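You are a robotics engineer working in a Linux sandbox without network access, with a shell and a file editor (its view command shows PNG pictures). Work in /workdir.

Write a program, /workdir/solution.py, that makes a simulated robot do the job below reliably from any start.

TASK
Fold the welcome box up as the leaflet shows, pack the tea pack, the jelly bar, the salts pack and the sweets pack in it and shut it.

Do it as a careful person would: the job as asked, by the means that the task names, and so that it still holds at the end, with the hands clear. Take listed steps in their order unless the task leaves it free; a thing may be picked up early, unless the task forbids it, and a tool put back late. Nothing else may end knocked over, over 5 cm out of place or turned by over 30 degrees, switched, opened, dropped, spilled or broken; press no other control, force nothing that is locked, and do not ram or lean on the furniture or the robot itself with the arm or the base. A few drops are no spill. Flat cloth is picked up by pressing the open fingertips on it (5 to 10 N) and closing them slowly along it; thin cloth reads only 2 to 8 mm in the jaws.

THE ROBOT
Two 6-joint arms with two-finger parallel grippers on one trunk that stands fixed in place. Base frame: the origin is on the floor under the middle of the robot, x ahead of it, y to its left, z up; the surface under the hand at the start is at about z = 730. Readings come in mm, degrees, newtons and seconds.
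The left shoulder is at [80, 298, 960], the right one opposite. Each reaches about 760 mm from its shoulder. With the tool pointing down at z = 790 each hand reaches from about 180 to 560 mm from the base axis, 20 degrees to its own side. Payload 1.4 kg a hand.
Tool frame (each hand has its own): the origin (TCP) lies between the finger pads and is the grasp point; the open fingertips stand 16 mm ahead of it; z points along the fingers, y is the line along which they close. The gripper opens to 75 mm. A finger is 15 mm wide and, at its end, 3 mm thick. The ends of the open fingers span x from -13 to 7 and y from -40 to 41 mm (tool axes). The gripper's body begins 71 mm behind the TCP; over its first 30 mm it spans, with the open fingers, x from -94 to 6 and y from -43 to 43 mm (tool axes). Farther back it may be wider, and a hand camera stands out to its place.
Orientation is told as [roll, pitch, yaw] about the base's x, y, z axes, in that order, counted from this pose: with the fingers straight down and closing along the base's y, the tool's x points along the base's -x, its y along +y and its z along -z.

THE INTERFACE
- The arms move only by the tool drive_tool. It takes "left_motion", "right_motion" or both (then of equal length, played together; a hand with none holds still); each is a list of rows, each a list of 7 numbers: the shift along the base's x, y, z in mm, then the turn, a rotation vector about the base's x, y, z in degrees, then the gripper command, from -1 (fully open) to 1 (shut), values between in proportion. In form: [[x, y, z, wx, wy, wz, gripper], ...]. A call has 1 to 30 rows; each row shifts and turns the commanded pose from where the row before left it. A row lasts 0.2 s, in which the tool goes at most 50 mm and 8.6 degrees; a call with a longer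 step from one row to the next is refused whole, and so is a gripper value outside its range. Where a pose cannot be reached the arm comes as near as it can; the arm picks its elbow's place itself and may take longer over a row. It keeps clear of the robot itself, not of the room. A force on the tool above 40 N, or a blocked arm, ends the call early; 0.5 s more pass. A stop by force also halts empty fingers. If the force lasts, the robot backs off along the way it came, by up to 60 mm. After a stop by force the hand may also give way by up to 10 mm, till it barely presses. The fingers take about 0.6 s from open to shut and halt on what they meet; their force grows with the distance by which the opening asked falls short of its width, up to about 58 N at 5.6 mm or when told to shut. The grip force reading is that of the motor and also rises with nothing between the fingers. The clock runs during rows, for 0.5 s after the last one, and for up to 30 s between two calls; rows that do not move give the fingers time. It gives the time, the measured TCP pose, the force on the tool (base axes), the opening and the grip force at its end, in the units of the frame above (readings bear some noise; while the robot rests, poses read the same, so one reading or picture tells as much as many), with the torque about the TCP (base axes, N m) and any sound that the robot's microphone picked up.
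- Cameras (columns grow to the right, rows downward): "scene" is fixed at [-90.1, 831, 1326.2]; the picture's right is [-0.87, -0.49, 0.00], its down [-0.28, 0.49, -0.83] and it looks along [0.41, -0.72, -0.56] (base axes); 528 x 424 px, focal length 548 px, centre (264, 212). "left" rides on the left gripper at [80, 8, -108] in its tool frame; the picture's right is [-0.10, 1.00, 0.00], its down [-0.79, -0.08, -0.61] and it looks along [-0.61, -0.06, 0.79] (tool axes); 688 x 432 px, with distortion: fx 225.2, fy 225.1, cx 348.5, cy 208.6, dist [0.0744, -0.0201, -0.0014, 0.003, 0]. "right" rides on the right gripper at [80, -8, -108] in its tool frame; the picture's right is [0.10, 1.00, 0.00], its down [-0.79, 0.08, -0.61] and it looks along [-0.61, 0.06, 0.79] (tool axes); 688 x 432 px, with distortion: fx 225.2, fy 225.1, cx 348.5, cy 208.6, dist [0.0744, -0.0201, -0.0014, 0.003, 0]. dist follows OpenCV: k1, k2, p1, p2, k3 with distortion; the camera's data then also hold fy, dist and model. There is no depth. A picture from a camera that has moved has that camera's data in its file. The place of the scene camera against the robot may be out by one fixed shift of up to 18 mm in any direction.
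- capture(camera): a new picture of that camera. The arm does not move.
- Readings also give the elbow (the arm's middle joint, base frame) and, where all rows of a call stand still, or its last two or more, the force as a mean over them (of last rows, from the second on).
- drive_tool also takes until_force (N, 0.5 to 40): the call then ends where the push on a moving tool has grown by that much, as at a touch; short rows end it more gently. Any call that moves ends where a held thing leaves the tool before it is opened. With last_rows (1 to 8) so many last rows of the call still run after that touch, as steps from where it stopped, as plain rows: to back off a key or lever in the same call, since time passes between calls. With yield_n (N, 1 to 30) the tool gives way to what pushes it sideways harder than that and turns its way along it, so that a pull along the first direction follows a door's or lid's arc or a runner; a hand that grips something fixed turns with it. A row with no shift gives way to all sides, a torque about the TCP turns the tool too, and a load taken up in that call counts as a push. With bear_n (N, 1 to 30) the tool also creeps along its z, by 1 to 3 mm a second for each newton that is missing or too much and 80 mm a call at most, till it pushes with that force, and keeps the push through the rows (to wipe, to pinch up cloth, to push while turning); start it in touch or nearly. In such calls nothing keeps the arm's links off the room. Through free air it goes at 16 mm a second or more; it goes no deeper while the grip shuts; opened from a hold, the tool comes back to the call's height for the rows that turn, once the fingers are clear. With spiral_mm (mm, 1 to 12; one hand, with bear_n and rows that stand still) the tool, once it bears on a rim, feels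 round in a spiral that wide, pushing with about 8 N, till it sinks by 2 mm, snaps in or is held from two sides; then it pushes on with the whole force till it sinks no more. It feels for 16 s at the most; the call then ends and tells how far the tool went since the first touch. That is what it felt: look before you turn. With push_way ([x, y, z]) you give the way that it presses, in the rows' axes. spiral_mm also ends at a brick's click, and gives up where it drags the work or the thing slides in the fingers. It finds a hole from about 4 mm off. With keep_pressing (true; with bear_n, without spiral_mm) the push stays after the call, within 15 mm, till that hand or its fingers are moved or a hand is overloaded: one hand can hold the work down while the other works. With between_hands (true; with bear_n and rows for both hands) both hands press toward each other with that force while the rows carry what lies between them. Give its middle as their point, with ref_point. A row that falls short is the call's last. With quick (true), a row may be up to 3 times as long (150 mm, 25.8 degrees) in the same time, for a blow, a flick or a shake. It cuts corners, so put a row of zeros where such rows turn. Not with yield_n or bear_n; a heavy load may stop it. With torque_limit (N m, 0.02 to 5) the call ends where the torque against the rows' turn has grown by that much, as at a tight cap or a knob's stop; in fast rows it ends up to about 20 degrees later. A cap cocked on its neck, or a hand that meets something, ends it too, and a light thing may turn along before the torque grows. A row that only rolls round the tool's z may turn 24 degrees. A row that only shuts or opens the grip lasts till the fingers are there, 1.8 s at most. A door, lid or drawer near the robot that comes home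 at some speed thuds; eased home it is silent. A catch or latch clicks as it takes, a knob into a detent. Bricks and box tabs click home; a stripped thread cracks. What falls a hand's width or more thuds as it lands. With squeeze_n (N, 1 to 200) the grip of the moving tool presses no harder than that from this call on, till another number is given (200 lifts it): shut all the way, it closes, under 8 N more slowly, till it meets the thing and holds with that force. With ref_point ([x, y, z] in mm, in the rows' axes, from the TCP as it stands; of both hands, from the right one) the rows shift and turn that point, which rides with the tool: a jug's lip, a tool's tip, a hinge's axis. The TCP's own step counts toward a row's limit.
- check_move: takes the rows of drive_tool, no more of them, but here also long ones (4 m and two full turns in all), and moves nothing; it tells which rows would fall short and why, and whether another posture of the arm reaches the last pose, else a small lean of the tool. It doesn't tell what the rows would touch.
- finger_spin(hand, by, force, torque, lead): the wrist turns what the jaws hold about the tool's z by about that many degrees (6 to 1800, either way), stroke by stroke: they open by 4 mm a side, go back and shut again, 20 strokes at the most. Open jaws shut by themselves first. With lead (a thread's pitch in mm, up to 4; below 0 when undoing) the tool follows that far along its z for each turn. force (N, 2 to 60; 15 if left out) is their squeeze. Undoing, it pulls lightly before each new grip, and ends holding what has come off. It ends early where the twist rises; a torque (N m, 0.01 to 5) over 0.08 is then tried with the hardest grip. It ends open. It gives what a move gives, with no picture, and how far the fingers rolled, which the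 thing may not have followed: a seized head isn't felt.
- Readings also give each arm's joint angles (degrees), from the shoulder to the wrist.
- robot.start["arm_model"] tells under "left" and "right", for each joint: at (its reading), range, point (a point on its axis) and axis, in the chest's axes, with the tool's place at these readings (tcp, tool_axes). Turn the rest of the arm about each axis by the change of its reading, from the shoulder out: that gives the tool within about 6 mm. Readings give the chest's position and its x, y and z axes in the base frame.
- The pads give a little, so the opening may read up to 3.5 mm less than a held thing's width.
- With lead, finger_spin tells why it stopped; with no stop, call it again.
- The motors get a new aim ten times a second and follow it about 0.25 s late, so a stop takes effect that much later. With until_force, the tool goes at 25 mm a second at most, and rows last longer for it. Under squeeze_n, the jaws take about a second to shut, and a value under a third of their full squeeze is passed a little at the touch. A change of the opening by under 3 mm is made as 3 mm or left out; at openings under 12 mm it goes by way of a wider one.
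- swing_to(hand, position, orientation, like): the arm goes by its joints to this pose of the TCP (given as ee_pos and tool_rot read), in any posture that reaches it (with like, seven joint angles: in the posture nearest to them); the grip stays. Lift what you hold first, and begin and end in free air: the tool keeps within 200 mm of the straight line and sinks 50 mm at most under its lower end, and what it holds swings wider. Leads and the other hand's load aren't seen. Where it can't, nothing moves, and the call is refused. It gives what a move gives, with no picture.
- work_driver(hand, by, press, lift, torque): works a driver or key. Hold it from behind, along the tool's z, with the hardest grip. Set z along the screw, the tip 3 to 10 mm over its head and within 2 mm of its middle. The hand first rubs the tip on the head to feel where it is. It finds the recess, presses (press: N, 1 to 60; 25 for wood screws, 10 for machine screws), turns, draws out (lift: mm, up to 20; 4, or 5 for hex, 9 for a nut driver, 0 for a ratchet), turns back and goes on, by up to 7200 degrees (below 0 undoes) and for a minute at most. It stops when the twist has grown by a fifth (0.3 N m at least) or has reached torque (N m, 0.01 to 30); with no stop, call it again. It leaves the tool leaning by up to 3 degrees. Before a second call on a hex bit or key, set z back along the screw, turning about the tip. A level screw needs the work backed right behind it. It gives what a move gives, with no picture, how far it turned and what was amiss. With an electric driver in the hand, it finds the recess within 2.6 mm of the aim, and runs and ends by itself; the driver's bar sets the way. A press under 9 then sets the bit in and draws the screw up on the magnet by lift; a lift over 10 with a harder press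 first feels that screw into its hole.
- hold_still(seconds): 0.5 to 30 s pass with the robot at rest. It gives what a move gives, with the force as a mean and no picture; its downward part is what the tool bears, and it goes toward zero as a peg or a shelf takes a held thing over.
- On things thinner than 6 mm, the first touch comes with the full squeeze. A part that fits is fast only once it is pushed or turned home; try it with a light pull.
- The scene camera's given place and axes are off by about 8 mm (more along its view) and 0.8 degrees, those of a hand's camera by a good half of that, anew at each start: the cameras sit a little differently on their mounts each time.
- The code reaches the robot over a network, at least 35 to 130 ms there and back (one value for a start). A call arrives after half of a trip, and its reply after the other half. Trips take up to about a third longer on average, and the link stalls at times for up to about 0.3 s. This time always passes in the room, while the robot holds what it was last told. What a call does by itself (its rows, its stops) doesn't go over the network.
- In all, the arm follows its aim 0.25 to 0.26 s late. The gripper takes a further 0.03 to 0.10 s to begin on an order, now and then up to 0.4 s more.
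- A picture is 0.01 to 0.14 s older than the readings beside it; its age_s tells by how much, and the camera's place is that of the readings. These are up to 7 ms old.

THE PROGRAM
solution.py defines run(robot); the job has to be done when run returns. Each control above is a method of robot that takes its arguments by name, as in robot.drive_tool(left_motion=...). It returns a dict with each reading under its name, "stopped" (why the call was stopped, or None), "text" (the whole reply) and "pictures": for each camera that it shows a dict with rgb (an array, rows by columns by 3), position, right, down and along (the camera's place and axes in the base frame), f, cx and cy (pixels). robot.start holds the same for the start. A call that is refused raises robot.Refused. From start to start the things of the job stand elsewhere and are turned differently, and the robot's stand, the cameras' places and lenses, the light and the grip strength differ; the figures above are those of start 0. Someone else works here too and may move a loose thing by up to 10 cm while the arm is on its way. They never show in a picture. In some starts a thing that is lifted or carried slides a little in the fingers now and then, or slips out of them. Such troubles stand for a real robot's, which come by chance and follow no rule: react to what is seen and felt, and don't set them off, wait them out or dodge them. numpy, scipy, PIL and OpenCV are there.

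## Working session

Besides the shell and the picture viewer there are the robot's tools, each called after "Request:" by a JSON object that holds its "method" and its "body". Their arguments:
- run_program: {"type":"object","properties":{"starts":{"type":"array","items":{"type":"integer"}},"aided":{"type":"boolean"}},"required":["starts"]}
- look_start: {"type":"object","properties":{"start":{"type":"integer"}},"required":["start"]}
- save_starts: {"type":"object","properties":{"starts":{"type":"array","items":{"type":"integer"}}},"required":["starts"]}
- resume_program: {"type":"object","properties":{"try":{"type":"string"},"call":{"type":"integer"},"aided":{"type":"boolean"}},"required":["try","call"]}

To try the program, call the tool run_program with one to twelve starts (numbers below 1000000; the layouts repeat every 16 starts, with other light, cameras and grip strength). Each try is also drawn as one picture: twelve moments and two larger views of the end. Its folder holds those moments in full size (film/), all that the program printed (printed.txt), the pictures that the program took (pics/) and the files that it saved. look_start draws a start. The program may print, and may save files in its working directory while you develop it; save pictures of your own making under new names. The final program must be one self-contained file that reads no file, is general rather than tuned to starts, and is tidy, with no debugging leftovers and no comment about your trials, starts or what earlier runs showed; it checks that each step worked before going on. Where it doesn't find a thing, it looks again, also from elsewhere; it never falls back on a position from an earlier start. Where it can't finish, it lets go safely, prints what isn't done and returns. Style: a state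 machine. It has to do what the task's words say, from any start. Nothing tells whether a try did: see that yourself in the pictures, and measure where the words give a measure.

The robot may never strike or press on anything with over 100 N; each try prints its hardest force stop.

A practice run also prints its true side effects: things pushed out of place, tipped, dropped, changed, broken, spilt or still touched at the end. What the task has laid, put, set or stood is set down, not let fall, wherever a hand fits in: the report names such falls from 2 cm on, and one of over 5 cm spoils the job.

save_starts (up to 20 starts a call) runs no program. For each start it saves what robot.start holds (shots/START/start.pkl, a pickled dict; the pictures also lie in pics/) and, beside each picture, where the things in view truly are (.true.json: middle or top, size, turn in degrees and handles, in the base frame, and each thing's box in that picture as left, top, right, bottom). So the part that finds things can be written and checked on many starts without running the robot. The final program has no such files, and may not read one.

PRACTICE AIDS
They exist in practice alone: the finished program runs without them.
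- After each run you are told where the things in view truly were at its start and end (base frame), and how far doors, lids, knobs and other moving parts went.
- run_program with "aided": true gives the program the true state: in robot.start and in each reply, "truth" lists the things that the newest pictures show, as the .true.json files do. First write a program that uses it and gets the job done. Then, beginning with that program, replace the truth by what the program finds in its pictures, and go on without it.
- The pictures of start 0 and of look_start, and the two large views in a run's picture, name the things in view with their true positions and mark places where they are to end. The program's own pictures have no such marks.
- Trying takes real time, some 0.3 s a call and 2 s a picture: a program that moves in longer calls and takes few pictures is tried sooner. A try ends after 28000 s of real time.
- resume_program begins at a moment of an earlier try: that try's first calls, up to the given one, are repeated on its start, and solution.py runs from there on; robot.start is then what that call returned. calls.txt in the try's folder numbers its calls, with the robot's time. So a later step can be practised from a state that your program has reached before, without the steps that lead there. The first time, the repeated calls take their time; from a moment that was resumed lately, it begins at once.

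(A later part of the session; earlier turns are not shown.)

```bash
cd /workdir; cat src/d_motion.py src/f_hold.py src/g_walls.py
```

```text
# ----------------------------------------------------------------------------- moving

MIRROR = np.diag([1.0, -1.0, 1.0])
ROW_TIME, CALL_ROWS = 0.2, 30


class Goal:
    """Where a point of the tool (its anchor) truly is to be, and the force that it is to press with there."""

    def __init__(self, point, frame, width, anchor=TIP, push=(0, 0, 0)):
        self.point, self.frame, self.width = np.array(point, float), frame, width
        self.anchor, self.push = np.array(anchor, float), np.array(push, float)

    @property
    def tcp(self):
        return self.point - self.frame @ self.anchor

    def shifted(self, by=(0, 0, 0), width=None, push=(0, 0, 0)):
        return Goal(self.point + by, self.frame, self.width if width is None else width, self.anchor, push)


class Hands:
    """Moves the arms to goals and keeps the belief up to date."""

    def __init__(self, robot):
        self.robot = robot
        self.arms = {side: Arm(side, robot.start) for side in SIDES}
        self.belief = Belief(self.arms)
        self.balance, self.clicks = {}, 0
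        self.goal = {side: self.here(side) for side in SIDES}

    def here(self, side, anchor=TIP):
        tcp, frame = self.belief.true_pose(side)
        return Goal(tcp + frame @ anchor, frame, self.arms[side].told_width, anchor)

    def at(self, side, point, frame, width, finger=0, push=(0, 0, 0), anchor=TIP):
        """A goal in the carton's frame (z from the table), given for the left hand and mirrored for the right."""
        place, flip = self.belief.place, np.eye(3) if side == LEFT else MIRROR
        axes = turn(place[3] * Z) @ flip
        return Goal(place[:3] + axes @ point - CARD / 2 * Z, axes @ frame @ flip, width,
                    flip @ (anchor + finger * width / 2 * Y), axes @ push)

    def local(self, side, point):
        """The inverse of at, for a point."""
        place = self.belief.place
        return (point - place[:3] + CARD / 2 * Z) @ turn(place[3] * Z) * vec(1, side, 1)

    def plan(self, side, goals, margin=0):
        """The poses that the arm has to be told for these goals, and the worst miss among them."""
        arm, poses, worst = self.arms[side], [], 0.0
        joints = arm.joints
        for goal in goals:
            true, miss = arm.solve(goal.tcp, goal.frame, joints)
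            joints = true - self.belief.joint_error(side, true - self.belief.joint_error(side, true))
            _, _, axes, pivots = arm.chain(true)
            told = joints + np.cross(axes, goal.point - pivots) @ goal.push / STIFFNESS
            worst = max(worst, miss + 3 * np.abs(told - np.clip(told, *(arm.limits + (margin, -margin)).T)).max())
            poses.append((*arm.chain(told)[:2], goal.width))
        return poses, worst

    def reaches(self, side, *goals):
        """Whether the arm can go through these goals with its joints off their stops and clear of the trunk."""
        poses, miss = self.plan(side, goals, margin=3)
        cameras = [goal.tcp + goal.frame @ CAMERA for goal in goals]
        if miss > 1 or any(x < 200 and z < TABLE + 135 for x, _, z in cameras):
            return False
        rows = [[*(b[0] - a[0]), *turn_vector(b[1] @ a[1].T), -1] for a, b in pairwise([self.arms[side].told] + poses)]
        return "every row is in reach" in self.robot.check_move(**{NAME[side] + "_motion": np.array(rows).tolist()})["text"]

    def move(self, paths, speed=180.0, spin=42.0, rest=0, persist=3, **options):
        """Play paths = {side: goal or goals}; paths of equal length keep in step."""
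        paths = {side: path if isinstance(path, list) else [path] for side, path in paths.items()}
        legs = {}
        for side, path in paths.items():
            poses, arm = self.plan(side, path)[0], self.arms[side]
            legs[side] = [(b[0] - a[0], turn_vector(b[1] @ a[1].T), a[2], b[2])
                          for a, b in zip([(*arm.told, arm.told_width)] + poses, poses)]
        counts = {side: [int(np.ceil(max(np.linalg.norm(leg[0]) / speed, np.linalg.norm(leg[1]) / spin,
                                         abs(leg[3] - leg[2]) / 125, 0.01) / ROW_TIME)) for leg in legs[side]]
                  for side in paths}
        if len({len(path) for path in paths.values()}) == 1:
            counts = dict.fromkeys(paths, np.max(list(counts.values()), axis=0))
        rows = {side: [[*(shift / count), *(rotation / count), 1 - 2 * np.clip(width / OPEN, 0, 1)]
                       for (shift, rotation, first, last), count in zip(legs[side], counts[side])
                       for width in np.linspace(first, last, count + 1)[1:]] for side in paths}
        length = max(map(len, rows.values())) + rest
        for side in paths:
            rows[side] += [[0.0] * 6 + rows[side][-1][6:]] * (length - len(rows[side]))
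            self.goal[side] = paths[side][-1]
        for first in range(0, length, CALL_ROWS):
            if self.drive({side: rows[side][first:first + CALL_ROWS] for side in paths}, options):
                continue
            if not (self.let_slip and persist):
                raise Interrupted(self.stop or "a pose was out of reach")
            row = first + int(re.search(r"row (\d+)", self.let_slip).group(1))
            self.press_again([side for side in SIDES if side not in paths])
            left = {side: path[min(np.searchsorted(np.cumsum(counts[side]), row), len(path) - 1):]
                    for side, path in paths.items()}
            return self.move(left, speed, spin, rest, persist - 1, **options)

    def press_again(self, sides):
        """A stop takes the push off a hand that holds the carton down."""
        for side in sides:
            goal = self.goal[side]
            if np.linalg.norm(goal.push) > 1:
                self.move({side: goal}, speed=100)

    def drive(self, rows, options):
        """One call of drive_tool; False if it was stopped or fell short."""
        motions = {NAME[side] + "_motion": np.array(rows[side], float).tolist() for side in rows}
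        reply = self.note(self.robot.drive_tool(**motions, **options))
        self.stop = reply["stopped"]
        self.let_slip = reply["stopped"] if "left the tool" in (reply["stopped"] or "") else None
        short = "hand out of reach" in reply["text"]
        for side, arm in self.arms.items():
            for row in rows.get(side, []):
                arm.told = arm.told[0] + row[:3], turn(row[3:6]) @ arm.told[1]
                arm.told_width = (1 - row[6]) * OPEN / 2
            if self.stop:
                arm.told = arm.pose
        if short or self.stop and not self.let_slip:
            for side in rows:
                self.regain(side)
        return not (short or self.stop)

    def note(self, reply):
        for arm in self.arms.values():
            arm.read(reply)
        self.reply = reply
        self.clicks += str(reply.get("heard", "")).count("click")
        return reply

    def wait(self, seconds):
        self.note(self.robot.hold_still(seconds=seconds))

    def regain(self, side):
        """After a stop the commanded pose is unknown: come free, and give the arm its pose anew."""
        arm = self.arms[side]
        row = [*(-12 * arm.pose[1][:, 2]), 0, 0, 0, 1 - 2 * arm.told_width / OPEN]
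        self.note(self.robot.drive_tool(**{arm.name + "_motion": np.array([row] * 2).tolist()}))
        arm.told = arm.pose
        try:
            self.note(self.robot.swing_to(hand=arm.name, position=self.reply[arm.name + "_ee_pos"],
                                          orientation=self.reply[arm.name + "_tool_rot"],
                                          like=self.reply[arm.name + "_joint angles"]))
        except self.robot.Refused:
            pass
        self.goal[side] = self.here(side)

    def miss(self, side):
        """Where the anchor of the latest goal truly is, from that goal."""
        return self.here(side, self.goal[side].anchor).point - self.goal[side].point

    def settle(self, side, tolerance=1.5):
        """Make up for what friction in the joints has left of the way."""
        goal, extra = self.goal[side], np.zeros(3)
        for _ in range(2):
            miss = self.miss(side)
            if np.linalg.norm(miss) < tolerance:
                break
            extra -= miss
            self.move({side: goal.shifted(extra)})
            self.goal[side] = goal

    def press_on(self, side, direction, tolerance=1.5):
        """Carry on until the anchor has got to its goal along this direction (carton's frame)."""
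        goal, way, extra = self.goal[side], self.at(side, Z, TOOL_DOWN, 0, push=direction).push, 0
        for _ in range(2):
            short = -self.miss(side) @ way
            if short < tolerance:
                break
            extra += short
            self.move({side: goal.shifted(extra * way, push=goal.push)}, speed=60)
            self.goal[side] = goal

    def point(self, side):
        """Where the anchor of the latest goal is in the carton's frame."""
        return self.local(side, self.here(side, self.goal[side].anchor).point)

    def picture(self, side):
        data = self.robot.capture(camera=NAME[side])["pictures"][NAME[side]]
        picture = Picture(data, side, self.balance.get(side))
        self.belief.aim(picture)
        return picture

    def look(self, side):
        """Take a picture and learn from it where the hand and the carton are; Interrupted if it isn't there."""
        picture, belief = self.picture(side), self.belief
        belief.loosen(1, 0.4)
        before = belief.state.copy(), belief.cov.copy()
        agree, total = belief.fit(picture)
        if total > 60 and agree < 0.25 * total:
            belief.state, belief.cov = before
            if not belief.review([picture]):
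                raise Interrupted("the carton isn't where it was")
        self.learn(picture)
        return picture

    def review(self, pictures, creases=(), places=None, needed=0.3):
        if not self.belief.review(pictures, creases, places, needed):
            return False
        for picture in pictures:
            self.learn(picture)
        return True

    def learn(self, picture):
        """The fingertips tell how the camera sits on the hand, the carton's base tells its colour cast."""
        side, belief = picture.side, self.belief
        if self.arms[side].width > 40:
            belief.fit_fingertips(picture)
            belief.aim(picture)
        floor = np.array(list(product(range(-45, 46, 10), range(-75, 76, 10), [0])))
        floor = floor @ turn(belief.place[3] * Z).T + belief.place[:3]
        pixels = picture.project(floor[picture.shows(floor) & ~belief.behind_hands(picture, floor)])
        if side not in self.balance and len(pixels) > 30:
            gains = BROWN / np.median([sample(picture.raw[..., k], pixels) for k in range(3)], axis=1)
            self.balance[side] = gains / gains[1]


# ----------------------------------------------------------------------------- holding and dragging the carton

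HOME = vec(368, 0, 0)
BASE_SPOTS = both_halves([(-15, 62)])
SIDE_SPOTS = both_halves([(-10, 185), (10, 180), (-10, 170)])
FLAT_SPOTS = SIDE_SPOTS + both_halves([(0, 120), (-85, 105), (-88, 45), (0, 70), (85, 110), (170, 60), (245, 40)])


def parked(hands, side, width=60):
    return hands.at(side, (-35, 240, 130), attitude(0, 5), width)


def beside(hands, side, width=0):
    return hands.at(side, (-28, 185, 135), attitude(-80, 12), width)


def park(hands, *sides):
    hands.move({side: parked(hands, side) for side in sides})


def hold_down(hands, side, spot=(-15, 28), force=15, ahead=0, out=8, drift=0):
    """Press on the base with the shut fingers."""
    def pose(z, push=(0, 0, 0)):
        return hands.at(side, (*spot, z), attitude(-90, 25, ahead, out), 0, push=push)

    hands.move({side: [beside(hands, side), pose(110)]})
    hands.look(side)
    hands.move({side: pose(25)}, speed=130)
    hands.move({side: [pose(0), pose(CARD, (0, drift, -force))]}, speed=80)


def let_go(hands, side):
    goal = hands.goal[side]
    hands.move({side: [goal.shifted(), goal.shifted(105 * Z)]}, speed=120)
    hands.move({side: [beside(hands, side, 40), parked(hands, side)]})


def carry(hands, target, steps):
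    """Move the believed carton step by step to target = (x, y, yaw), yielding the share of the way."""
    start = hands.belief.place[[0, 1, 3]]
    for share in np.arange(1, steps + 1) / steps:
        hands.belief.place[[0, 1, 3]] = start + (target - start) * share
        yield share


def slide(hands, target, spots, force=4):
    """Press on two of these spots of the carton, as far apart as can be, and slide it toward target = (x, y, yaw)."""
    belief, start = hands.belief, hands.belief.place[[0, 1, 3]]
    twist = wrap(target[2] - start[2])
    twist = 0 if abs(twist) > 40 and np.linalg.norm(target[:2] - start[:2]) > 45 else np.clip(twist, -50, 50)
    end = vec(*target[:2], start[2] + twist)
    middle = (start + end) / 2

    def pose(side, place, z, hold):
        spot, yaw, pitch = hold
        frame = attitude(side * yaw + (place[2] - middle[2]) / 2, pitch, 0, side * 8)
        return Goal(vec(*place[:2], TABLE + z) + turn(place[2] * Z) @ vec(*spot, 0), frame, 0)

    def choose(side):
        for spot in sorted(spots, key=lambda spot: -side * (turn(middle[2] * Z) @ vec(*spot, 0))[1])[:len(spots) // 2]:
            for hold in ((spot, *way) for way in ((0, 22), (0, 8), (-15, 38), (-80, 20))):
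                if hands.reaches(side, pose(side, start, 100, hold), *(pose(side, place, -15, hold) for place in (start, end))):
                    return hold
        raise Trouble("the carton is out of reach")

    holds = {side: choose(side) for side in SIDES}
    hands.move({side: pose(side, start, 110, holds[side]) for side in SIDES})
    for side in SIDES:
        hands.look(side)
    start = belief.place[[0, 1, 3]]
    hands.move({side: pose(side, start, 25, holds[side]) for side in SIDES})
    hands.move({side: [pose(side, start, 0, holds[side]), pose(side, start, 1, holds[side]).shifted(push=-force * Z)]
                for side in SIDES}, speed=80)
    first_miss, paths = {side: hands.miss(side) for side in SIDES}, {side: [] for side in SIDES}
    for _ in carry(hands, end, 3):
        for side in SIDES:
            goal = pose(side, belief.place[[0, 1, 3]], 1, holds[side])
            way = goal.point - hands.goal[side].point
            paths[side].append(goal.shifted(push=force * (0.45 * way / max(np.linalg.norm(way), 5) - Z)))
    hands.move(paths, speed=80, rest=1)
    ends = {side: paths[side][-1] for side in SIDES}
    lag = {side: (first_miss[side] - hands.miss(side)) * (1, 1, 0) for side in SIDES}
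    hands.move({side: ends[side].shifted(1.5 * lag[side], push=ends[side].push) for side in SIDES}, speed=80, rest=1)
    hands.move({side: [hands.here(side).shifted(), hands.here(side).shifted(110 * Z)] for side in SIDES}, speed=140)



# ----------------------------------------------------------------------------- front wall, back wall and ears

WALL_NAME = {FRONT: "front", BACK: "back"}
EAR_NAME = {FRONT: "front ear", BACK: "back ear"}


def at_edge(hands, side, edge, width, inward, z, pitch, lean, push=0, press=0, yaw=0, anchor=TIP):
    """The outer finger at the edge of a flat panel, pushing inward and pressing down."""
    point = vec(edge[0] + TIP[0] - anchor[0], edge[1] - inward, z)
    return hands.at(side, point, attitude(yaw, pitch, 0, lean), width, 1, (0, -push, -press), anchor)


def pry_up(hands, side, edge, width, push):
    """Lift a cut edge off the table with the heel of a finger, then slip the finger's tip under it."""
    def heel(inward, z, pitch=-6, push=0, press=0, yaw=-10):
        return at_edge(hands, side, edge, width, inward, z, pitch, 5, push, press, yaw, HEEL)

    hands.move({side: heel(-40, 95, 5)})
    for _ in range(3):
        hands.move({side: heel(-10, 30)})
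        hands.look(side)
        hands.move({side: [heel(-10, 0), heel(-8, 0, press=2), heel(1, 0, -6, push, 2)]}, speed=60, rest=1)
        hands.press_on(side, -Y, 0.5)
        hands.move({side: heel(1, 0, -6, push, 0.5)})
        hands.move({side: [heel(0, 3, -6, push), heel(0, 8, 10, push), heel(0, 10, 25, push)]}, speed=60)
        if hands.point(side)[1] > edge[1] - 18:
            tip = at_edge(hands, side, edge, width, 0, 0, 25, 8, push, 1.5, 4)
            hands.move({side: [heel(0, 10, 25, push, yaw=4), tip]}, speed=60)
        if hands.point(side)[1] > edge[1] - 20:
            return
        hands.move({side: hands.here(side).shifted(25 * Z)})
    raise Interrupted("the finger doesn't catch the edge")


def wall_axes(end, angle):
    """Directions up a wall and away from its inner face."""
    return vec(end * cosd(angle), 0, sind(angle)), vec(-end * sind(angle), 0, cosd(angle))


def on_ear(hands, side, end, wall, ear, slant, width=0, sense=1, back=0, press=0, lift=0, finger=0, spot=(30, 17)):
    """The fingers on either face of an ear, slanting from its tip toward its wall's top."""
    up, inward = wall_axes(end, wall)
    along = Y * cosd(ear) + inward * sind(ear)
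    z, x = -(cosd(slant) * along + sind(slant) * up), sense * (sind(slant) * along - cosd(slant) * up)
    point = vec(BASE_X * end, 90.5, CARD / 2) + spot[0] * up + spot[1] * along - back * z
    return hands.at(side, point, np.array([x, np.cross(z, x), z]).T, width, finger, lift * inward - press * Z, MID)


def lift_by_ear(hands, side, end, slant):
    """Pinch the ear of a flat wall and lift that wall to 42 degrees, while the other hand holds the base."""
    hold_down(hands, -side, *(((-30, 35), 17, -10, 10, 1.5) if end == BACK else ((-25, 35), 17, 0, 10)))
    edge, first_slant = (78 if end == BACK else -91, 140.5), 0 if end == BACK else 25
    pry_up(hands, side, edge, 60, 5)
    hands.move({side: [at_edge(hands, side, edge, 60, *key) for key in
                       ((3, 1, 15, 30, 3, 0.5), (15, 3, 5 + first_slant / 3, 57, 2), (27, 4, first_slant, 57, 1))]}, speed=70)

    def pose(wall, width, **more):
        return on_ear(hands, side, end, wall, 33, np.interp(wall, (0, 42), (first_slant, slant)), width, end, **more)

    hands.move({side: [pose(0, width, finger=end) for width in (45, 30, 15, 4)]}, speed=25, rest=1)
    hands.move({side: [pose(wall, 4, lift=0.5 + wall / 13) for wall in (10, 20, 30, 42)]}, speed=60, rest=2)
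    hands.move({side: [pose(42, 0, lift=3.5), pose(42, 0)]}, speed=60)
    let_go(hands, -side)
    hands.move({-side: parked(hands, -side).shifted(-side * 45 * Y)})


def pinch_ear(hands, side, end, wall, ear):
    """Pinch the ear of a wall that is part way up."""
    hands.move({side: on_ear(hands, side, end, wall, ear, 44, 50, back=70)})
    hands.look(side)
    hands.move({side: on_ear(hands, side, end, wall, ear, 44, 50)}, speed=80)
    hands.move({side: [on_ear(hands, side, end, wall, ear, 44, width) for width in (30, 15, 0)]}, rest=1)


def bend_over(hands, side, end, wall, ear, bend_place, rest_place):
    """Bend a wall by its pinched ear as far as it goes, so that it springs back to about upright."""
    def pose(wall, ear=-3, **more):
        return on_ear(hands, side, end, wall, ear, 44, **more)

    for share in carry(hands, bend_place, 3):
        hands.move({side: pose(wall + (100 - wall) * share, np.interp(share, (0, 0.7), (ear, -4)), press=1.5 * share)},
                   speed=80, spin=30)
    hands.move({side: [pose(angle, press=np.interp(angle, (90, 150), (1, 3))) for angle in (113, 126, 139, 152)]},
               speed=80, spin=30)
    hands.wait(4)
    hands.move({side: [pose(angle) for angle in (135, 117, 100)]}, spin=35)
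    hands.move({side: [pose(100 - 18 * share) for share in carry(hands, rest_place, 2)]}, speed=80, spin=30)
    hands.move({side: [pose(82, width=30), pose(82, width=30, back=60)]})
    hands.belief.expect(WALL_NAME[end], 80, 7)


def tip_up_front(hands, side):
    """Bend the flat front wall far enough for its ear to be pinched the other way round."""
    def pose(wall, **more):
        return on_ear(hands, side, FRONT, wall, 33, 37, sense=FRONT, **more)

    lift_by_ear(hands, side, FRONT, 37)
    hands.move({side: [pose(42 + 44 * share, press=1.5 * share) for share in carry(hands, vec(385, 0, 0), 3)]},
               speed=70, spin=30)
    hands.wait(3)
    hands.move({side: [pose(86 - 38 * share) for share in carry(hands, vec(408, 0, 0), 3)]}, spin=30)
    hands.move({side: [pose(48, width=30), pose(48, width=30, back=50)]})
    hands.belief.expect("front", 50, 7)
    hands.belief.expect(("front ear", side), 15, 7)


def fold_ear(hands, side, end, top=146):
    """Sweep an ear inward with the shut fingers, well past square."""
    up, inward = wall_axes(end, hands.belief.angle(WALL_NAME[end]))

    def pose(ear, push=0, above=0, radius=38):
        along, ahead = Y * cosd(ear) + inward * sind(ear), inward * cosd(ear) - Y * sind(ear)
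        point = vec(BASE_X * end, 90.5, CARD / 2 + above) + 27 * up + radius * along
        if end == BACK:
            frame = attitude(0, np.interp(ear, (0, 90), (28, 34)), 0, np.interp(ear, (20, 140), (46, 18)))
            return hands.at(side, point - (3 + 4 * abs(cosd(ear))) * ahead, frame, 0, 0, push * ahead, MID)
        frame = attitude(-90, np.interp(ear, (45, 100), (45, 40)), np.interp(ear, (0, 140), (-10, 14)))
        return hands.at(side, point - 4 * ahead, frame, 0, 0, push * ahead, HEEL)

    hands.move({side: pose(-15, 0, 45, 95)})
    hands.move({side: [pose(-20, 0, 8, 70), pose(-25, 0, 4)]}, speed=80)
    hands.move({side: [pose(ear, 0.3 + ear / 75) for ear in np.linspace(0, top, 9)]}, speed=70)
    hands.press_on(side, inward * cosd(top) - Y * sind(top))
    hands.wait(2)
    away = pose(66, 0, 35, 55).shifted(35 * side * turn(hands.belief.place[3] * Z)[:, 1])
    hands.move({side: [pose(ear) for ear in (119, 93, 66)] + [away]}, speed=100)
    hands.belief.expect((EAR_NAME[end], side), 81, 7)
```

```bash
cd /workdir; cat src/h_sides.py src/i_packing.py src/j_lid.py
```

```text
# ----------------------------------------------------------------------------- side walls

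def raise_side(hands, side):
    """Get a finger under a side wall and bend it up; it springs back to about 35 degrees."""
    edge = (-15, 209)

    def pose(angle, push=0, out=0):
        ahead = vec(0, -sind(angle), cosd(angle))
        point = vec(edge[0], BASE_Y + 48 * cosd(angle) + out, 48 * sind(angle)) - 1.5 * ahead
        return hands.at(side, point, attitude(0, 25, 0, np.interp(angle, (25, 90), (54, 30))), 70, 1, push * ahead)

    if hands.belief.angle(("outer", side)) < 7:
        pry_up(hands, side, edge, 70, 4.5)
        keys = (0, 3, 25, 28, 3.5), (6, 5, 25, 54, 2), (45, 6, 25, 54, 1)
    else:
        keys = (-26, 70, 25, 54), (-16, 25, 25, 54), (-11, 7, 25, 54), (45, 7, 25, 54)
    hands.move({side: [at_edge(hands, side, edge, 70, *key) for key in keys]}, speed=70)
    hands.move({side: [pose(angle, 0.5 + angle / 50) for angle in np.linspace(15, 85, 5)]}, speed=70, rest=2)
    hands.move({side: [pose(55), pose(35), pose(30, out=60), pose(30, out=85).shifted(70 * Z)]}, speed=110)
    hands.belief.expect(("outer", side), 35, 7)


def stand_front(hands, side):
    """With one finger pressing on the base, close the other against the front wall till that is upright."""
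    def pose(x, z, width, press=0):
        return hands.at(side, (x, 55, z), attitude(-90, 22, 4), width, 1, (0.2 * press, 0, -press))

    x = min(-4, OPEN - 8 - BASE_X - WALL * cosd(hands.belief.angle("front")))
    hands.move({side: [beside(hands, side, OPEN), pose(x, 110, OPEN)]})
    hands.look(side)
    hands.move({side: pose(x, 22, OPEN)}, speed=110)
    hands.move({side: [pose(x + 3, 0, OPEN), pose(x + 3, CARD, OPEN, 15)]}, speed=80)
    for _ in range(2):
        x = hands.point(side)[0]
        if hands.arms[side].width > x + BASE_X + 0.5:
            hands.move({side: pose(x, CARD, x + BASE_X - 1.5, 15)}, speed=20, rest=2)
    hands.belief.expect("front", 87, 3)


def stand_back(hands, side):
    """Pinch the back ear, pull its wall upright and press the carton down by it."""
    def pose(wall, width=0, ear=84, above=0, press=0):
        up, inward = wall_axes(BACK, wall)
        point = vec(BASE_X, 90.5, above) + 20 * up + 30 * (Y * cosd(ear) + inward * sind(ear))
        frame = attitude(0, np.interp(wall, (55, 90), (22, 42)))
        return hands.at(side, point, frame, width, 0, (0.2 * press, 0, -press), MID)

    wall = hands.belief.angle("back")
    hands.move({side: pose(wall, 36, above=60).shifted(-25 * X)})
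    hands.look(side)
    wall = hands.belief.angle("back")
    hands.move({side: [pose(wall, 36, above=30), pose(wall, 36)]}, speed=80)
    hands.move({side: pose(wall, 0, 88)}, rest=3, squeeze_n=45)
    hands.move({side: [pose(angle, 0, 90, press=(angle - 55) / 10) for angle in np.linspace(wall, 90, 4)[1:]]}, speed=50)
    hands.move({side: pose(90, 0, 90, press=13)}, speed=70)
    hands.belief.expect("back", 90, 2)


def release_front(hands, side):
    goal = hands.goal[side]
    hands.move({side: hands.here(side, goal.anchor)}, speed=100)
    spot = hands.point(side)
    hands.move({side: [hands.at(side, spot + vec(-4, 0, z), attitude(-90, 22, 4), 72, 1) for z in (8, 110)]}, speed=120)
    hands.move({side: [beside(hands, side, 70), parked(hands, side)]})


def release_pinch(hands, side):
    """Take the push off, then open and lift."""
    goal = hands.goal[side]
    hands.move({side: goal.shifted((hands.miss(side)[2] + 1) * Z)}, speed=100)
    goal = hands.goal[side]
    hands.move({side: goal.shifted(width=36)}, rest=1, squeeze_n=200)
    hands.move({side: goal.shifted(90 * Z - 20 * X, width=36)}, speed=100)
    park(hands, side)


def on_side_wall(hands, side, z, width=0, press=0):
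    return hands.at(side, (-18, 90.5, z), attitude(0, 27), width, push=(0.2 * press, 0, -press))


def roll_side(hands, side):
    """The inner finger rolls the inner wall over the ears, while the outer finger backs the outer wall."""
    def on_inner_wall(outer, top, inner, radius, off):
        def way(angle):
            return vec(cosd(angle), sind(angle))
        return (vec(BASE_Y, CARD / 2) + WALL * way(outer) + 5 * way(outer + top)
                + radius * way(outer + top + inner) + off * way(outer + top + inner - 90))

    def pose(point, lean, width, push=(0, 0), pitch=25, x=-15):
        return hands.at(side, (x, *point), attitude(0, pitch, 0, lean), width, -1, (0, *push))

    def key(outer, top, inner, lean, width, push, backing=94.5, inward=0):
        point, angle = on_inner_wall(outer, top, inner, 28, 1), outer + top + inner + 90
        width = (backing - point[0]) / cosd(lean) if width is None else width
        return pose(point, lean, width, (push * cosd(angle) - inward, push * sind(angle)))

    hands.move({side: [pose((215, 100), 55, 30, pitch=15, x=0), pose((200, 44), 58, 0, pitch=15, x=0)]})
    hands.move({side: pose(on_inner_wall(36, 0, 0, 32, 14), 58, 0, pitch=20, x=0)}, speed=100)
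    hands.move({side: [key(51, 0, 0, 52, 0, 0.3), key(68, 2, 2, 40, 0, 0.6), key(74, 2, 2, 34, 40, 0.6)]}, speed=70)
    hands.move({side: [key(88, 5, 4, 32, 40, 1.2), key(91, 14, 10, 30, 40, 3), key(91, 30, 12, 26, 42, 3.2)]}, speed=70)
    for step in ((90, 48, 11, 24, None, 3, 101, 0.3), (90, 66, 11, 26, None, 3.2, 98, 0.6),
                 (90, 82, 12, 26, None, 3.4, 96, 0.8), (90, 95, 14, 24, None, 3.8, 95, 0.8),
                 (90, 90, 35, 16, None, 3.5, 94.5, 0.5), (90, 88, 55, 7, None, 2.8), (90, 88, 72, 0, None, 2),
                 (90, 88, 84, 0, None, 1)):
        hands.move({side: key(*step)}, speed=50)


def press_home(hands, side):
    """Pinch the doubled wall flat and stroke it down till its tabs click into their slots."""
    clicks = hands.clicks
    hands.move({side: on_side_wall(hands, side, 26)}, rest=5, squeeze_n=20)
    for squeeze in (20, 28, 28, 34):
        for _ in range(2):
            if hands.arms[side].width > 7.5:
                hands.move({side: [on_side_wall(hands, side, z, 18) for z in (hands.point(side)[2], 17)]}, speed=60)
                hands.move({side: on_side_wall(hands, side, 17)}, rest=4, squeeze_n=38)
        if hands.clicks == clicks and hands.point(side)[2] < 21:
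            hands.move({side: [on_side_wall(hands, side, z, 12) for z in (hands.point(side)[2], 28)]}, speed=60)
        hands.move({side: on_side_wall(hands, side, 28 if hands.clicks == clicks else 20)}, rest=3, squeeze_n=squeeze)
        for z, press in ((28, 0.8 * squeeze), (20, min(1.1 * squeeze, 30))):
            if hands.clicks < clicks + 2:
                hands.move({side: on_side_wall(hands, side, z, 0, press)}, speed=60, rest=1)
        hands.move({side: on_side_wall(hands, side, hands.point(side)[2], 0, 2)}, speed=100)
        if hands.clicks >= clicks + 2:
            break
    return hands.clicks > clicks


def clamp_side_wall(hands, side, pinched=False):
    """Hold the carton down by a locked side wall."""
    if not pinched:
        hands.move({side: on_side_wall(hands, side, 95, 50)})
        hands.look(side)
        hands.move({side: on_side_wall(hands, side, 22, 40)}, speed=90)
    z = hands.point(side)[2]
    hands.move({side: on_side_wall(hands, side, z)}, rest=3, squeeze_n=40)
    hands.move({side: on_side_wall(hands, side, z, 0, 14)}, speed=80)


# ----------------------------------------------------------------------------- packing

CARRY_HEIGHT = 26


class Grip:
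    """How the jaws sit on a pack: along its length or across it, turned by twist against it."""

    def __init__(self, pack, lengthwise, twist, pitch, offset=0):
        self.side, self.twist, self.pitch, self.offset = pack.side, twist, pitch, offset
        self.span = pack.size[0 if lengthwise else 1]
        self.opening = min(OPEN, self.span + 24)

    def pose(self, place, lift, width=0):
        yaw = place[2] + self.twist
        point = vec(*place[:2], TABLE + PACK_HEIGHT / 2 + lift) + self.offset * turn(yaw * Z)[:, 0]
        return Goal(point, attitude(yaw, self.pitch), width, PAD)

    def fingertips(self, place):
        goal = self.pose(place, 0)
        return [goal.tcp + goal.frame @ vec(x, side * (self.opening / 2 + 4), 14) for x in (-14, 7) for side in SIDES]

    def check(self, hands):
        if not -7 < hands.arms[self.side].width - self.span < 4:
            raise Interrupted("the pack isn't in the fingers")


def choose_grip(hands, pack, others, final):
    """A grip that the arm can take where the pack lies; a final one also suits the pack's berth."""
    if final:
        ways = [(pack.lengthwise, pack.pitch, pack.offset)]
    else:
        senses = {pack.lengthwise: True, False: True}
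        ways = [(lengthwise, pitch, 0) for pitch in (25, 12, 36, 0, 45) for lengthwise in senses]
    outward = np.degrees(np.arctan2(pack.place[1] - pack.side * 298, pack.place[0] - 80))
    for lengthwise, pitch, offset in ways:
        first = wrap(pack.place[2] + 90 * lengthwise - outward, 180) + outward
        for yaw in (first, first - 180 * np.sign(first - outward)):
            grip = Grip(pack, lengthwise, yaw - pack.place[2], pitch, offset)
            room = all(other.distance(grip.fingertips(pack.place)) > 7 for other in others)
            if room and abs(yaw) < 125 and hands.reaches(pack.side, *(grip.pose(pack.place, z) for z in (70, 0))):
                return grip
    return None


def hover(hands, pack, goal):
    """Go above a pack and look at it; True if it lies where it was thought to."""
    side, thought = pack.side, pack.place.copy()
    hands.move({side: goal})
    if not pack.spot([hands.look(side)]):
        pack.place = None
        raise Interrupted("a pack isn't where it was")
    return np.linalg.norm(pack.place[:2] - thought[:2]) < 22 and abs(pack.place[2] - thought[2]) < 12


def pick(hands, pack, others, final):
    """Take a pack; returns the grip, or None if there is none to be had."""
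    side = pack.side
    for _ in range(4):
        grip = choose_grip(hands, pack, others, final)
        if grip is None:
            return None
        if hover(hands, pack, grip.pose(pack.place, 70, grip.opening)):
            break
    hands.move({side: grip.pose(pack.place, 24, grip.opening)}, speed=120)
    hands.settle(side)
    hands.move({side: grip.pose(pack.place, 0, grip.opening)}, speed=70)
    hands.settle(side, 2)
    hands.move({side: grip.pose(pack.place, 0)}, rest=3, squeeze_n=12)
    grip.check(hands)
    hands.move({side: grip.pose(pack.place, CARRY_HEIGHT)}, speed=100)
    grip.check(hands)
    return grip


def draw_nearer(hands, pack):
    """Press on a pack that can't be gripped where it lies, and slide it toward the middle of the hand's reach."""
    side = pack.side
    way = vec(400, side * 340, 0) - vec(*pack.place[:2], 0)
    way *= min(1, 100 / np.linalg.norm(way))
    outward = np.degrees(np.arctan2(pack.place[1] - side * 298, pack.place[0] - 80))
    frame = attitude(outward, np.interp(pack.place[0], (280, 560), (0, 45)))

    def pose(lift, share=0, push=(0, 0, 0)):
        return Goal(vec(*pack.place[:2], TABLE + PACK_HEIGHT + lift) + share * way, frame, 16, push=push)

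    hover(hands, pack, pose(60, 0.15))
    hands.move({side: [pose(20), pose(0), pose(0, 0, -3 * Z)]}, speed=80)
    hands.move({side: pose(0, 1, 1.2 * way / np.linalg.norm(way) - 3 * Z)}, speed=70, rest=1)
    hands.move({side: [pose(0, 1), pose(70, 1)]}, speed=120)
    pack.place[:2] += way[:2]
    pack.spot([hands.look(side)])


def set_aside(hands, pack, others, blocked):
    """Put a pack on a free spot at its side of the carton, turned to suit its final grip."""
    side, grip = pack.side, pick(hands, pack, others, final=False)
    if grip is None:
        return draw_nearer(hands, pack)
    spots = sorted(product(range(360, 481, 20), side * np.arange(330, 491, 20)),
                   key=lambda spot: np.linalg.norm(spot - pack.place[:2]) + abs(spot[1]))
    spots = [spot for spot in spots if cdist([spot], blocked).min() > 70 and all(other.distance([spot]) > 62 for other in others)]
    yaw = 0 if grip.span == pack.size[0 if pack.lengthwise else 1] else -70 * side
    place = vec(*spots[0], yaw - grip.twist) if spots else pack.place
    hands.move({side: [grip.pose((pack.place + place) / 2, CARRY_HEIGHT), grip.pose(place, CARRY_HEIGHT)]})
    grip.check(hands)
    hands.move({side: grip.pose(place, -1)}, speed=60, rest=1)
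    hands.move({side: grip.pose(place, 0, grip.opening)}, rest=1, squeeze_n=200)
    hands.move({side: grip.pose(place, 75, grip.opening)}, speed=140)
    pack.place = place


def stow(hands, pack, grip):
    """Carry a pack into its berth and set it down."""
    side = pack.side

    def pose(lift, width=0, spot=pack.berth, lean=pack.lean):
        point = spot[0] + pack.offset, spot[1], CARD + PACK_HEIGHT / 2 + lift
        return hands.at(side, point, attitude(0, pack.pitch, 0, lean), width, anchor=PAD)

    above = pack.berth[0] - 10, pack.berth[1]
    hands.move({side: pose(CARRY_HEIGHT, spot=(-15, 190), lean=0)})
    hands.look(side)
    grip.check(hands)
    hands.move({side: [pose(72, spot=(-15, 150), lean=0), pose(72, spot=above)]})
    hands.look(side)
    hands.move({side: [pose(60), pose(22)]}, speed=100)
    hands.settle(side, 1)
    hands.move({side: pose(0)}, speed=50, rest=1)
    width = hands.arms[side].width + 7
    hands.move({side: pose(0.5, width)}, rest=2, squeeze_n=200)
    hands.move({side: [pose(40, width), pose(105, width, above)]}, speed=100)
    park(hands, side)


# ----------------------------------------------------------------------------- wings, tuck and lid

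LID_LENGTH = 109.6


def lid_axes(hands, lid):
    """Middle of the lid's crease, and the directions up the lid and away from its inner face."""
    back = hands.belief.angle("back")
    return (vec(BASE_X, 0, CARD / 2) + WALL * wall_axes(BACK, back)[0], *wall_axes(BACK, back + lid))


def roll_wings(hands, top=120, rest=65):
    """Pinch both wings and bend them in by turns, each hand holding the carton for the other."""
    crease, up, inward = lid_axes(hands, hands.belief.angle("lid"))
    first = {side: hands.belief.angle(("wing", side)) for side in SIDES}

    def pose(side, wing, width=0, back=0, press=0):
        along = Y * cosd(wing) + inward * sind(wing)
        z, x = -(up + along) * np.sqrt(0.5), (along - up) * np.sqrt(0.5)
        point = crease + 85 * Y + 78 * up + 30 * along - back * z
        return hands.at(side, point, np.array([x, np.cross(z, x), z]).T, width, 0, -press * Z, MID)

    hands.move({side: pose(side, first[side], 50, 65) for side in SIDES})
    for side in SIDES:
        hands.look(side)
    hands.move({side: pose(side, first[side], 50) for side in SIDES}, speed=80)
    hands.move({side: [pose(side, first[side], width) for width in (25, 0)] for side in SIDES}, rest=1, squeeze_n=30)
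    keys = [(first[LEFT], first[RIGHT]), (50, 50), (top, 50), (rest, rest), (rest - 10, top), (rest, rest)]
    for start, end in pairwise(keys):
        hands.move({side: [pose(side, wing, press=1) for wing in np.linspace(start[index], end[index], 5)[1:]]
                    for index, side in enumerate(SIDES)}, rest=3)
    hands.move({side: [pose(side, rest, 24), pose(side, rest, 24, 60)] for side in SIDES}, squeeze_n=200)
    for side in SIDES:
        hands.belief.expect(("wing", side), 62, 7)


def flatten_wings(hands, top=168):
    """From both sides at once, press the wings nearly flat against the lid, so that they spring back to square."""
    crease, up, inward = lid_axes(hands, hands.belief.angle("lid"))
    first, root = np.mean([hands.belief.angle(("wing", side)) for side in SIDES]), crease + 85 * Y + 58 * up

    def pose(side, wing, push=0, out=0):
        point = root + 36 * (Y * cosd(wing) + inward * sind(wing)) + 1.5 * (Y * sind(wing) - inward * cosd(wing))
        width = root[0] - point[0] + np.interp(wing, (90, 130), (14, 1))
        return hands.at(side, point + out * Y, attitude(-90, 60), max(width, 0), -1, -push * sind(wing) * Y)

    hands.move({side: pose(side, first, 0, 70) for side in SIDES}, speed=140)
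    for side in SIDES:
        hands.look(side)
    hands.move({side: pose(side, first, 0, 15) for side in SIDES}, speed=120)
    hands.move({side: [pose(side, wing, np.interp(wing, (first, 110), (1, 4))) for wing in np.linspace(first, top, 9)]
                for side in SIDES}, speed=60)
    hands.wait(2)
    hands.move({side: [pose(side, wing) for wing in np.linspace(top, 90, 4)] + [pose(side, 90, 0, 70)] for side in SIDES},
               speed=90)
    for side in SIDES:
        hands.belief.expect(("wing", side), 96, 7)


def on_tuck(hands, side, lid, tuck, roll, width=0, push=0, down=0, pull=0, away=0, off=0):
    """The rear finger on the back of the tuck flap, pushing that flap, down the lid and forward."""
    crease, up, inward = lid_axes(hands, lid)
    along, face = lid_axes(hands, lid + tuck)[1:]
    frame = attitude(-90, 30, -roll)
    point = crease + LID_LENGTH * up + 35 * along + 4 * Y - away * frame[:, 2]
    point -= (CARD / 2 + off + 3 * max(0, -cosd(lid + tuck - roll))) * face
    return hands.at(side, point, frame, width, int(width < 45), push * face - down * up + pull * inward)


def on_lid(hands, side, lid, push=0, off=0, along=0, reach=45, y=14, ahead=12):
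    """The shut fingers on the back of the lid."""
    crease, up, inward = lid_axes(hands, lid)
    point = crease + reach * up + y * Y - (1 + off + 3 * cosd(lid + ahead)) * inward
    return hands.at(side, point, attitude(-90, 28, ahead), 0, 0, push * inward + along * up)


def shut_lid(hands, side, top=110):
    """One hand folds the tuck and leads it in behind the front wall, while the other brings the lid down."""
    other, first = -side, hands.belief.angle("lid")
    hands.move({other: hands.at(other, (-10, 220, 170), attitude(0, 15), 60),
                side: hands.at(side, (0, 180, 250), attitude(-90, 40), 50)})
    hands.move({side: on_tuck(hands, side, first, 0, 0, 50, away=50)})
    hands.look(side)
    hands.move({side: on_tuck(hands, side, first, 0, 0, 50)}, speed=80)
    hands.move({side: on_tuck(hands, side, first, 0, 0)}, rest=2, squeeze_n=45)
    hands.move({side: on_tuck(hands, side, first, 0, 0, down=7)}, speed=80)
    hands.move({side: [on_tuck(hands, side, 0, tuck, tuck, down=7) for tuck in np.linspace(0, 68, 7)[1:]]}, spin=35)
    keys = ((0, 78, 64, 8, 0, 7), (0, 90, 60, 13, 0, 7), (3, 102, 58, 20, 6, 0, 0.5), (5, top, 55, 40, 6, 0, 1.5),
            (12, top, 42, 40, 6, 0, 2), (20, top, 30, 40, 6, 0, 2))
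    for pair in (keys[:2], keys[2:4], keys[4:]):
        hands.move({side: [on_tuck(hands, side, *key) for key in pair]}, speed=60, spin=25, squeeze_n=200)
    hands.move({other: [on_lid(hands, other, 20, off=20).shifted(other * 200 * Y + 30 * Z),
                        on_lid(hands, other, 20, off=30).shifted(other * 120 * Y), on_lid(hands, other, 20, off=20)]})
    hands.move({other: [on_lid(hands, other, 20), on_lid(hands, other, 20, 2)]}, speed=70)
    for lid in (32, 44, 55, 64, 73):
        hands.move({side: on_tuck(hands, side, lid, top, 24, 40, 6, pull=0.7),
                    other: on_lid(hands, other, lid, 3.5, along=2 * sind(lid))}, speed=60)
    hands.move({side: [on_tuck(hands, side, 73, 100, 24, 40), on_tuck(hands, side, 73, 100, 24, 40, off=20).shifted(10 * Z)],
                other: [on_lid(hands, other, 75, 3)] * 2}, speed=80)
    hands.move({other: [on_lid(hands, other, 85, 6), on_lid(hands, other, 92, 12)]}, speed=60, rest=2)

    def near_front(push=0, off=0):
        return on_lid(hands, side, 92, push, off, reach=95, y=20, ahead=-20)

    hands.move({side: [near_front(off=35).shifted(-30 * X), near_front(off=25)]})
    hands.move({side: [near_front(), near_front(15)]}, speed=70, rest=2)
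    hands.move({hand: [hands.goal[hand].shifted(), hands.goal[hand].shifted(80 * Z + hand * 30 * Y)] for hand in SIDES}, speed=80)
    hands.belief.expect("lid", 90, 5)
    hands.belief.expect("tuck", 90, 5)
```

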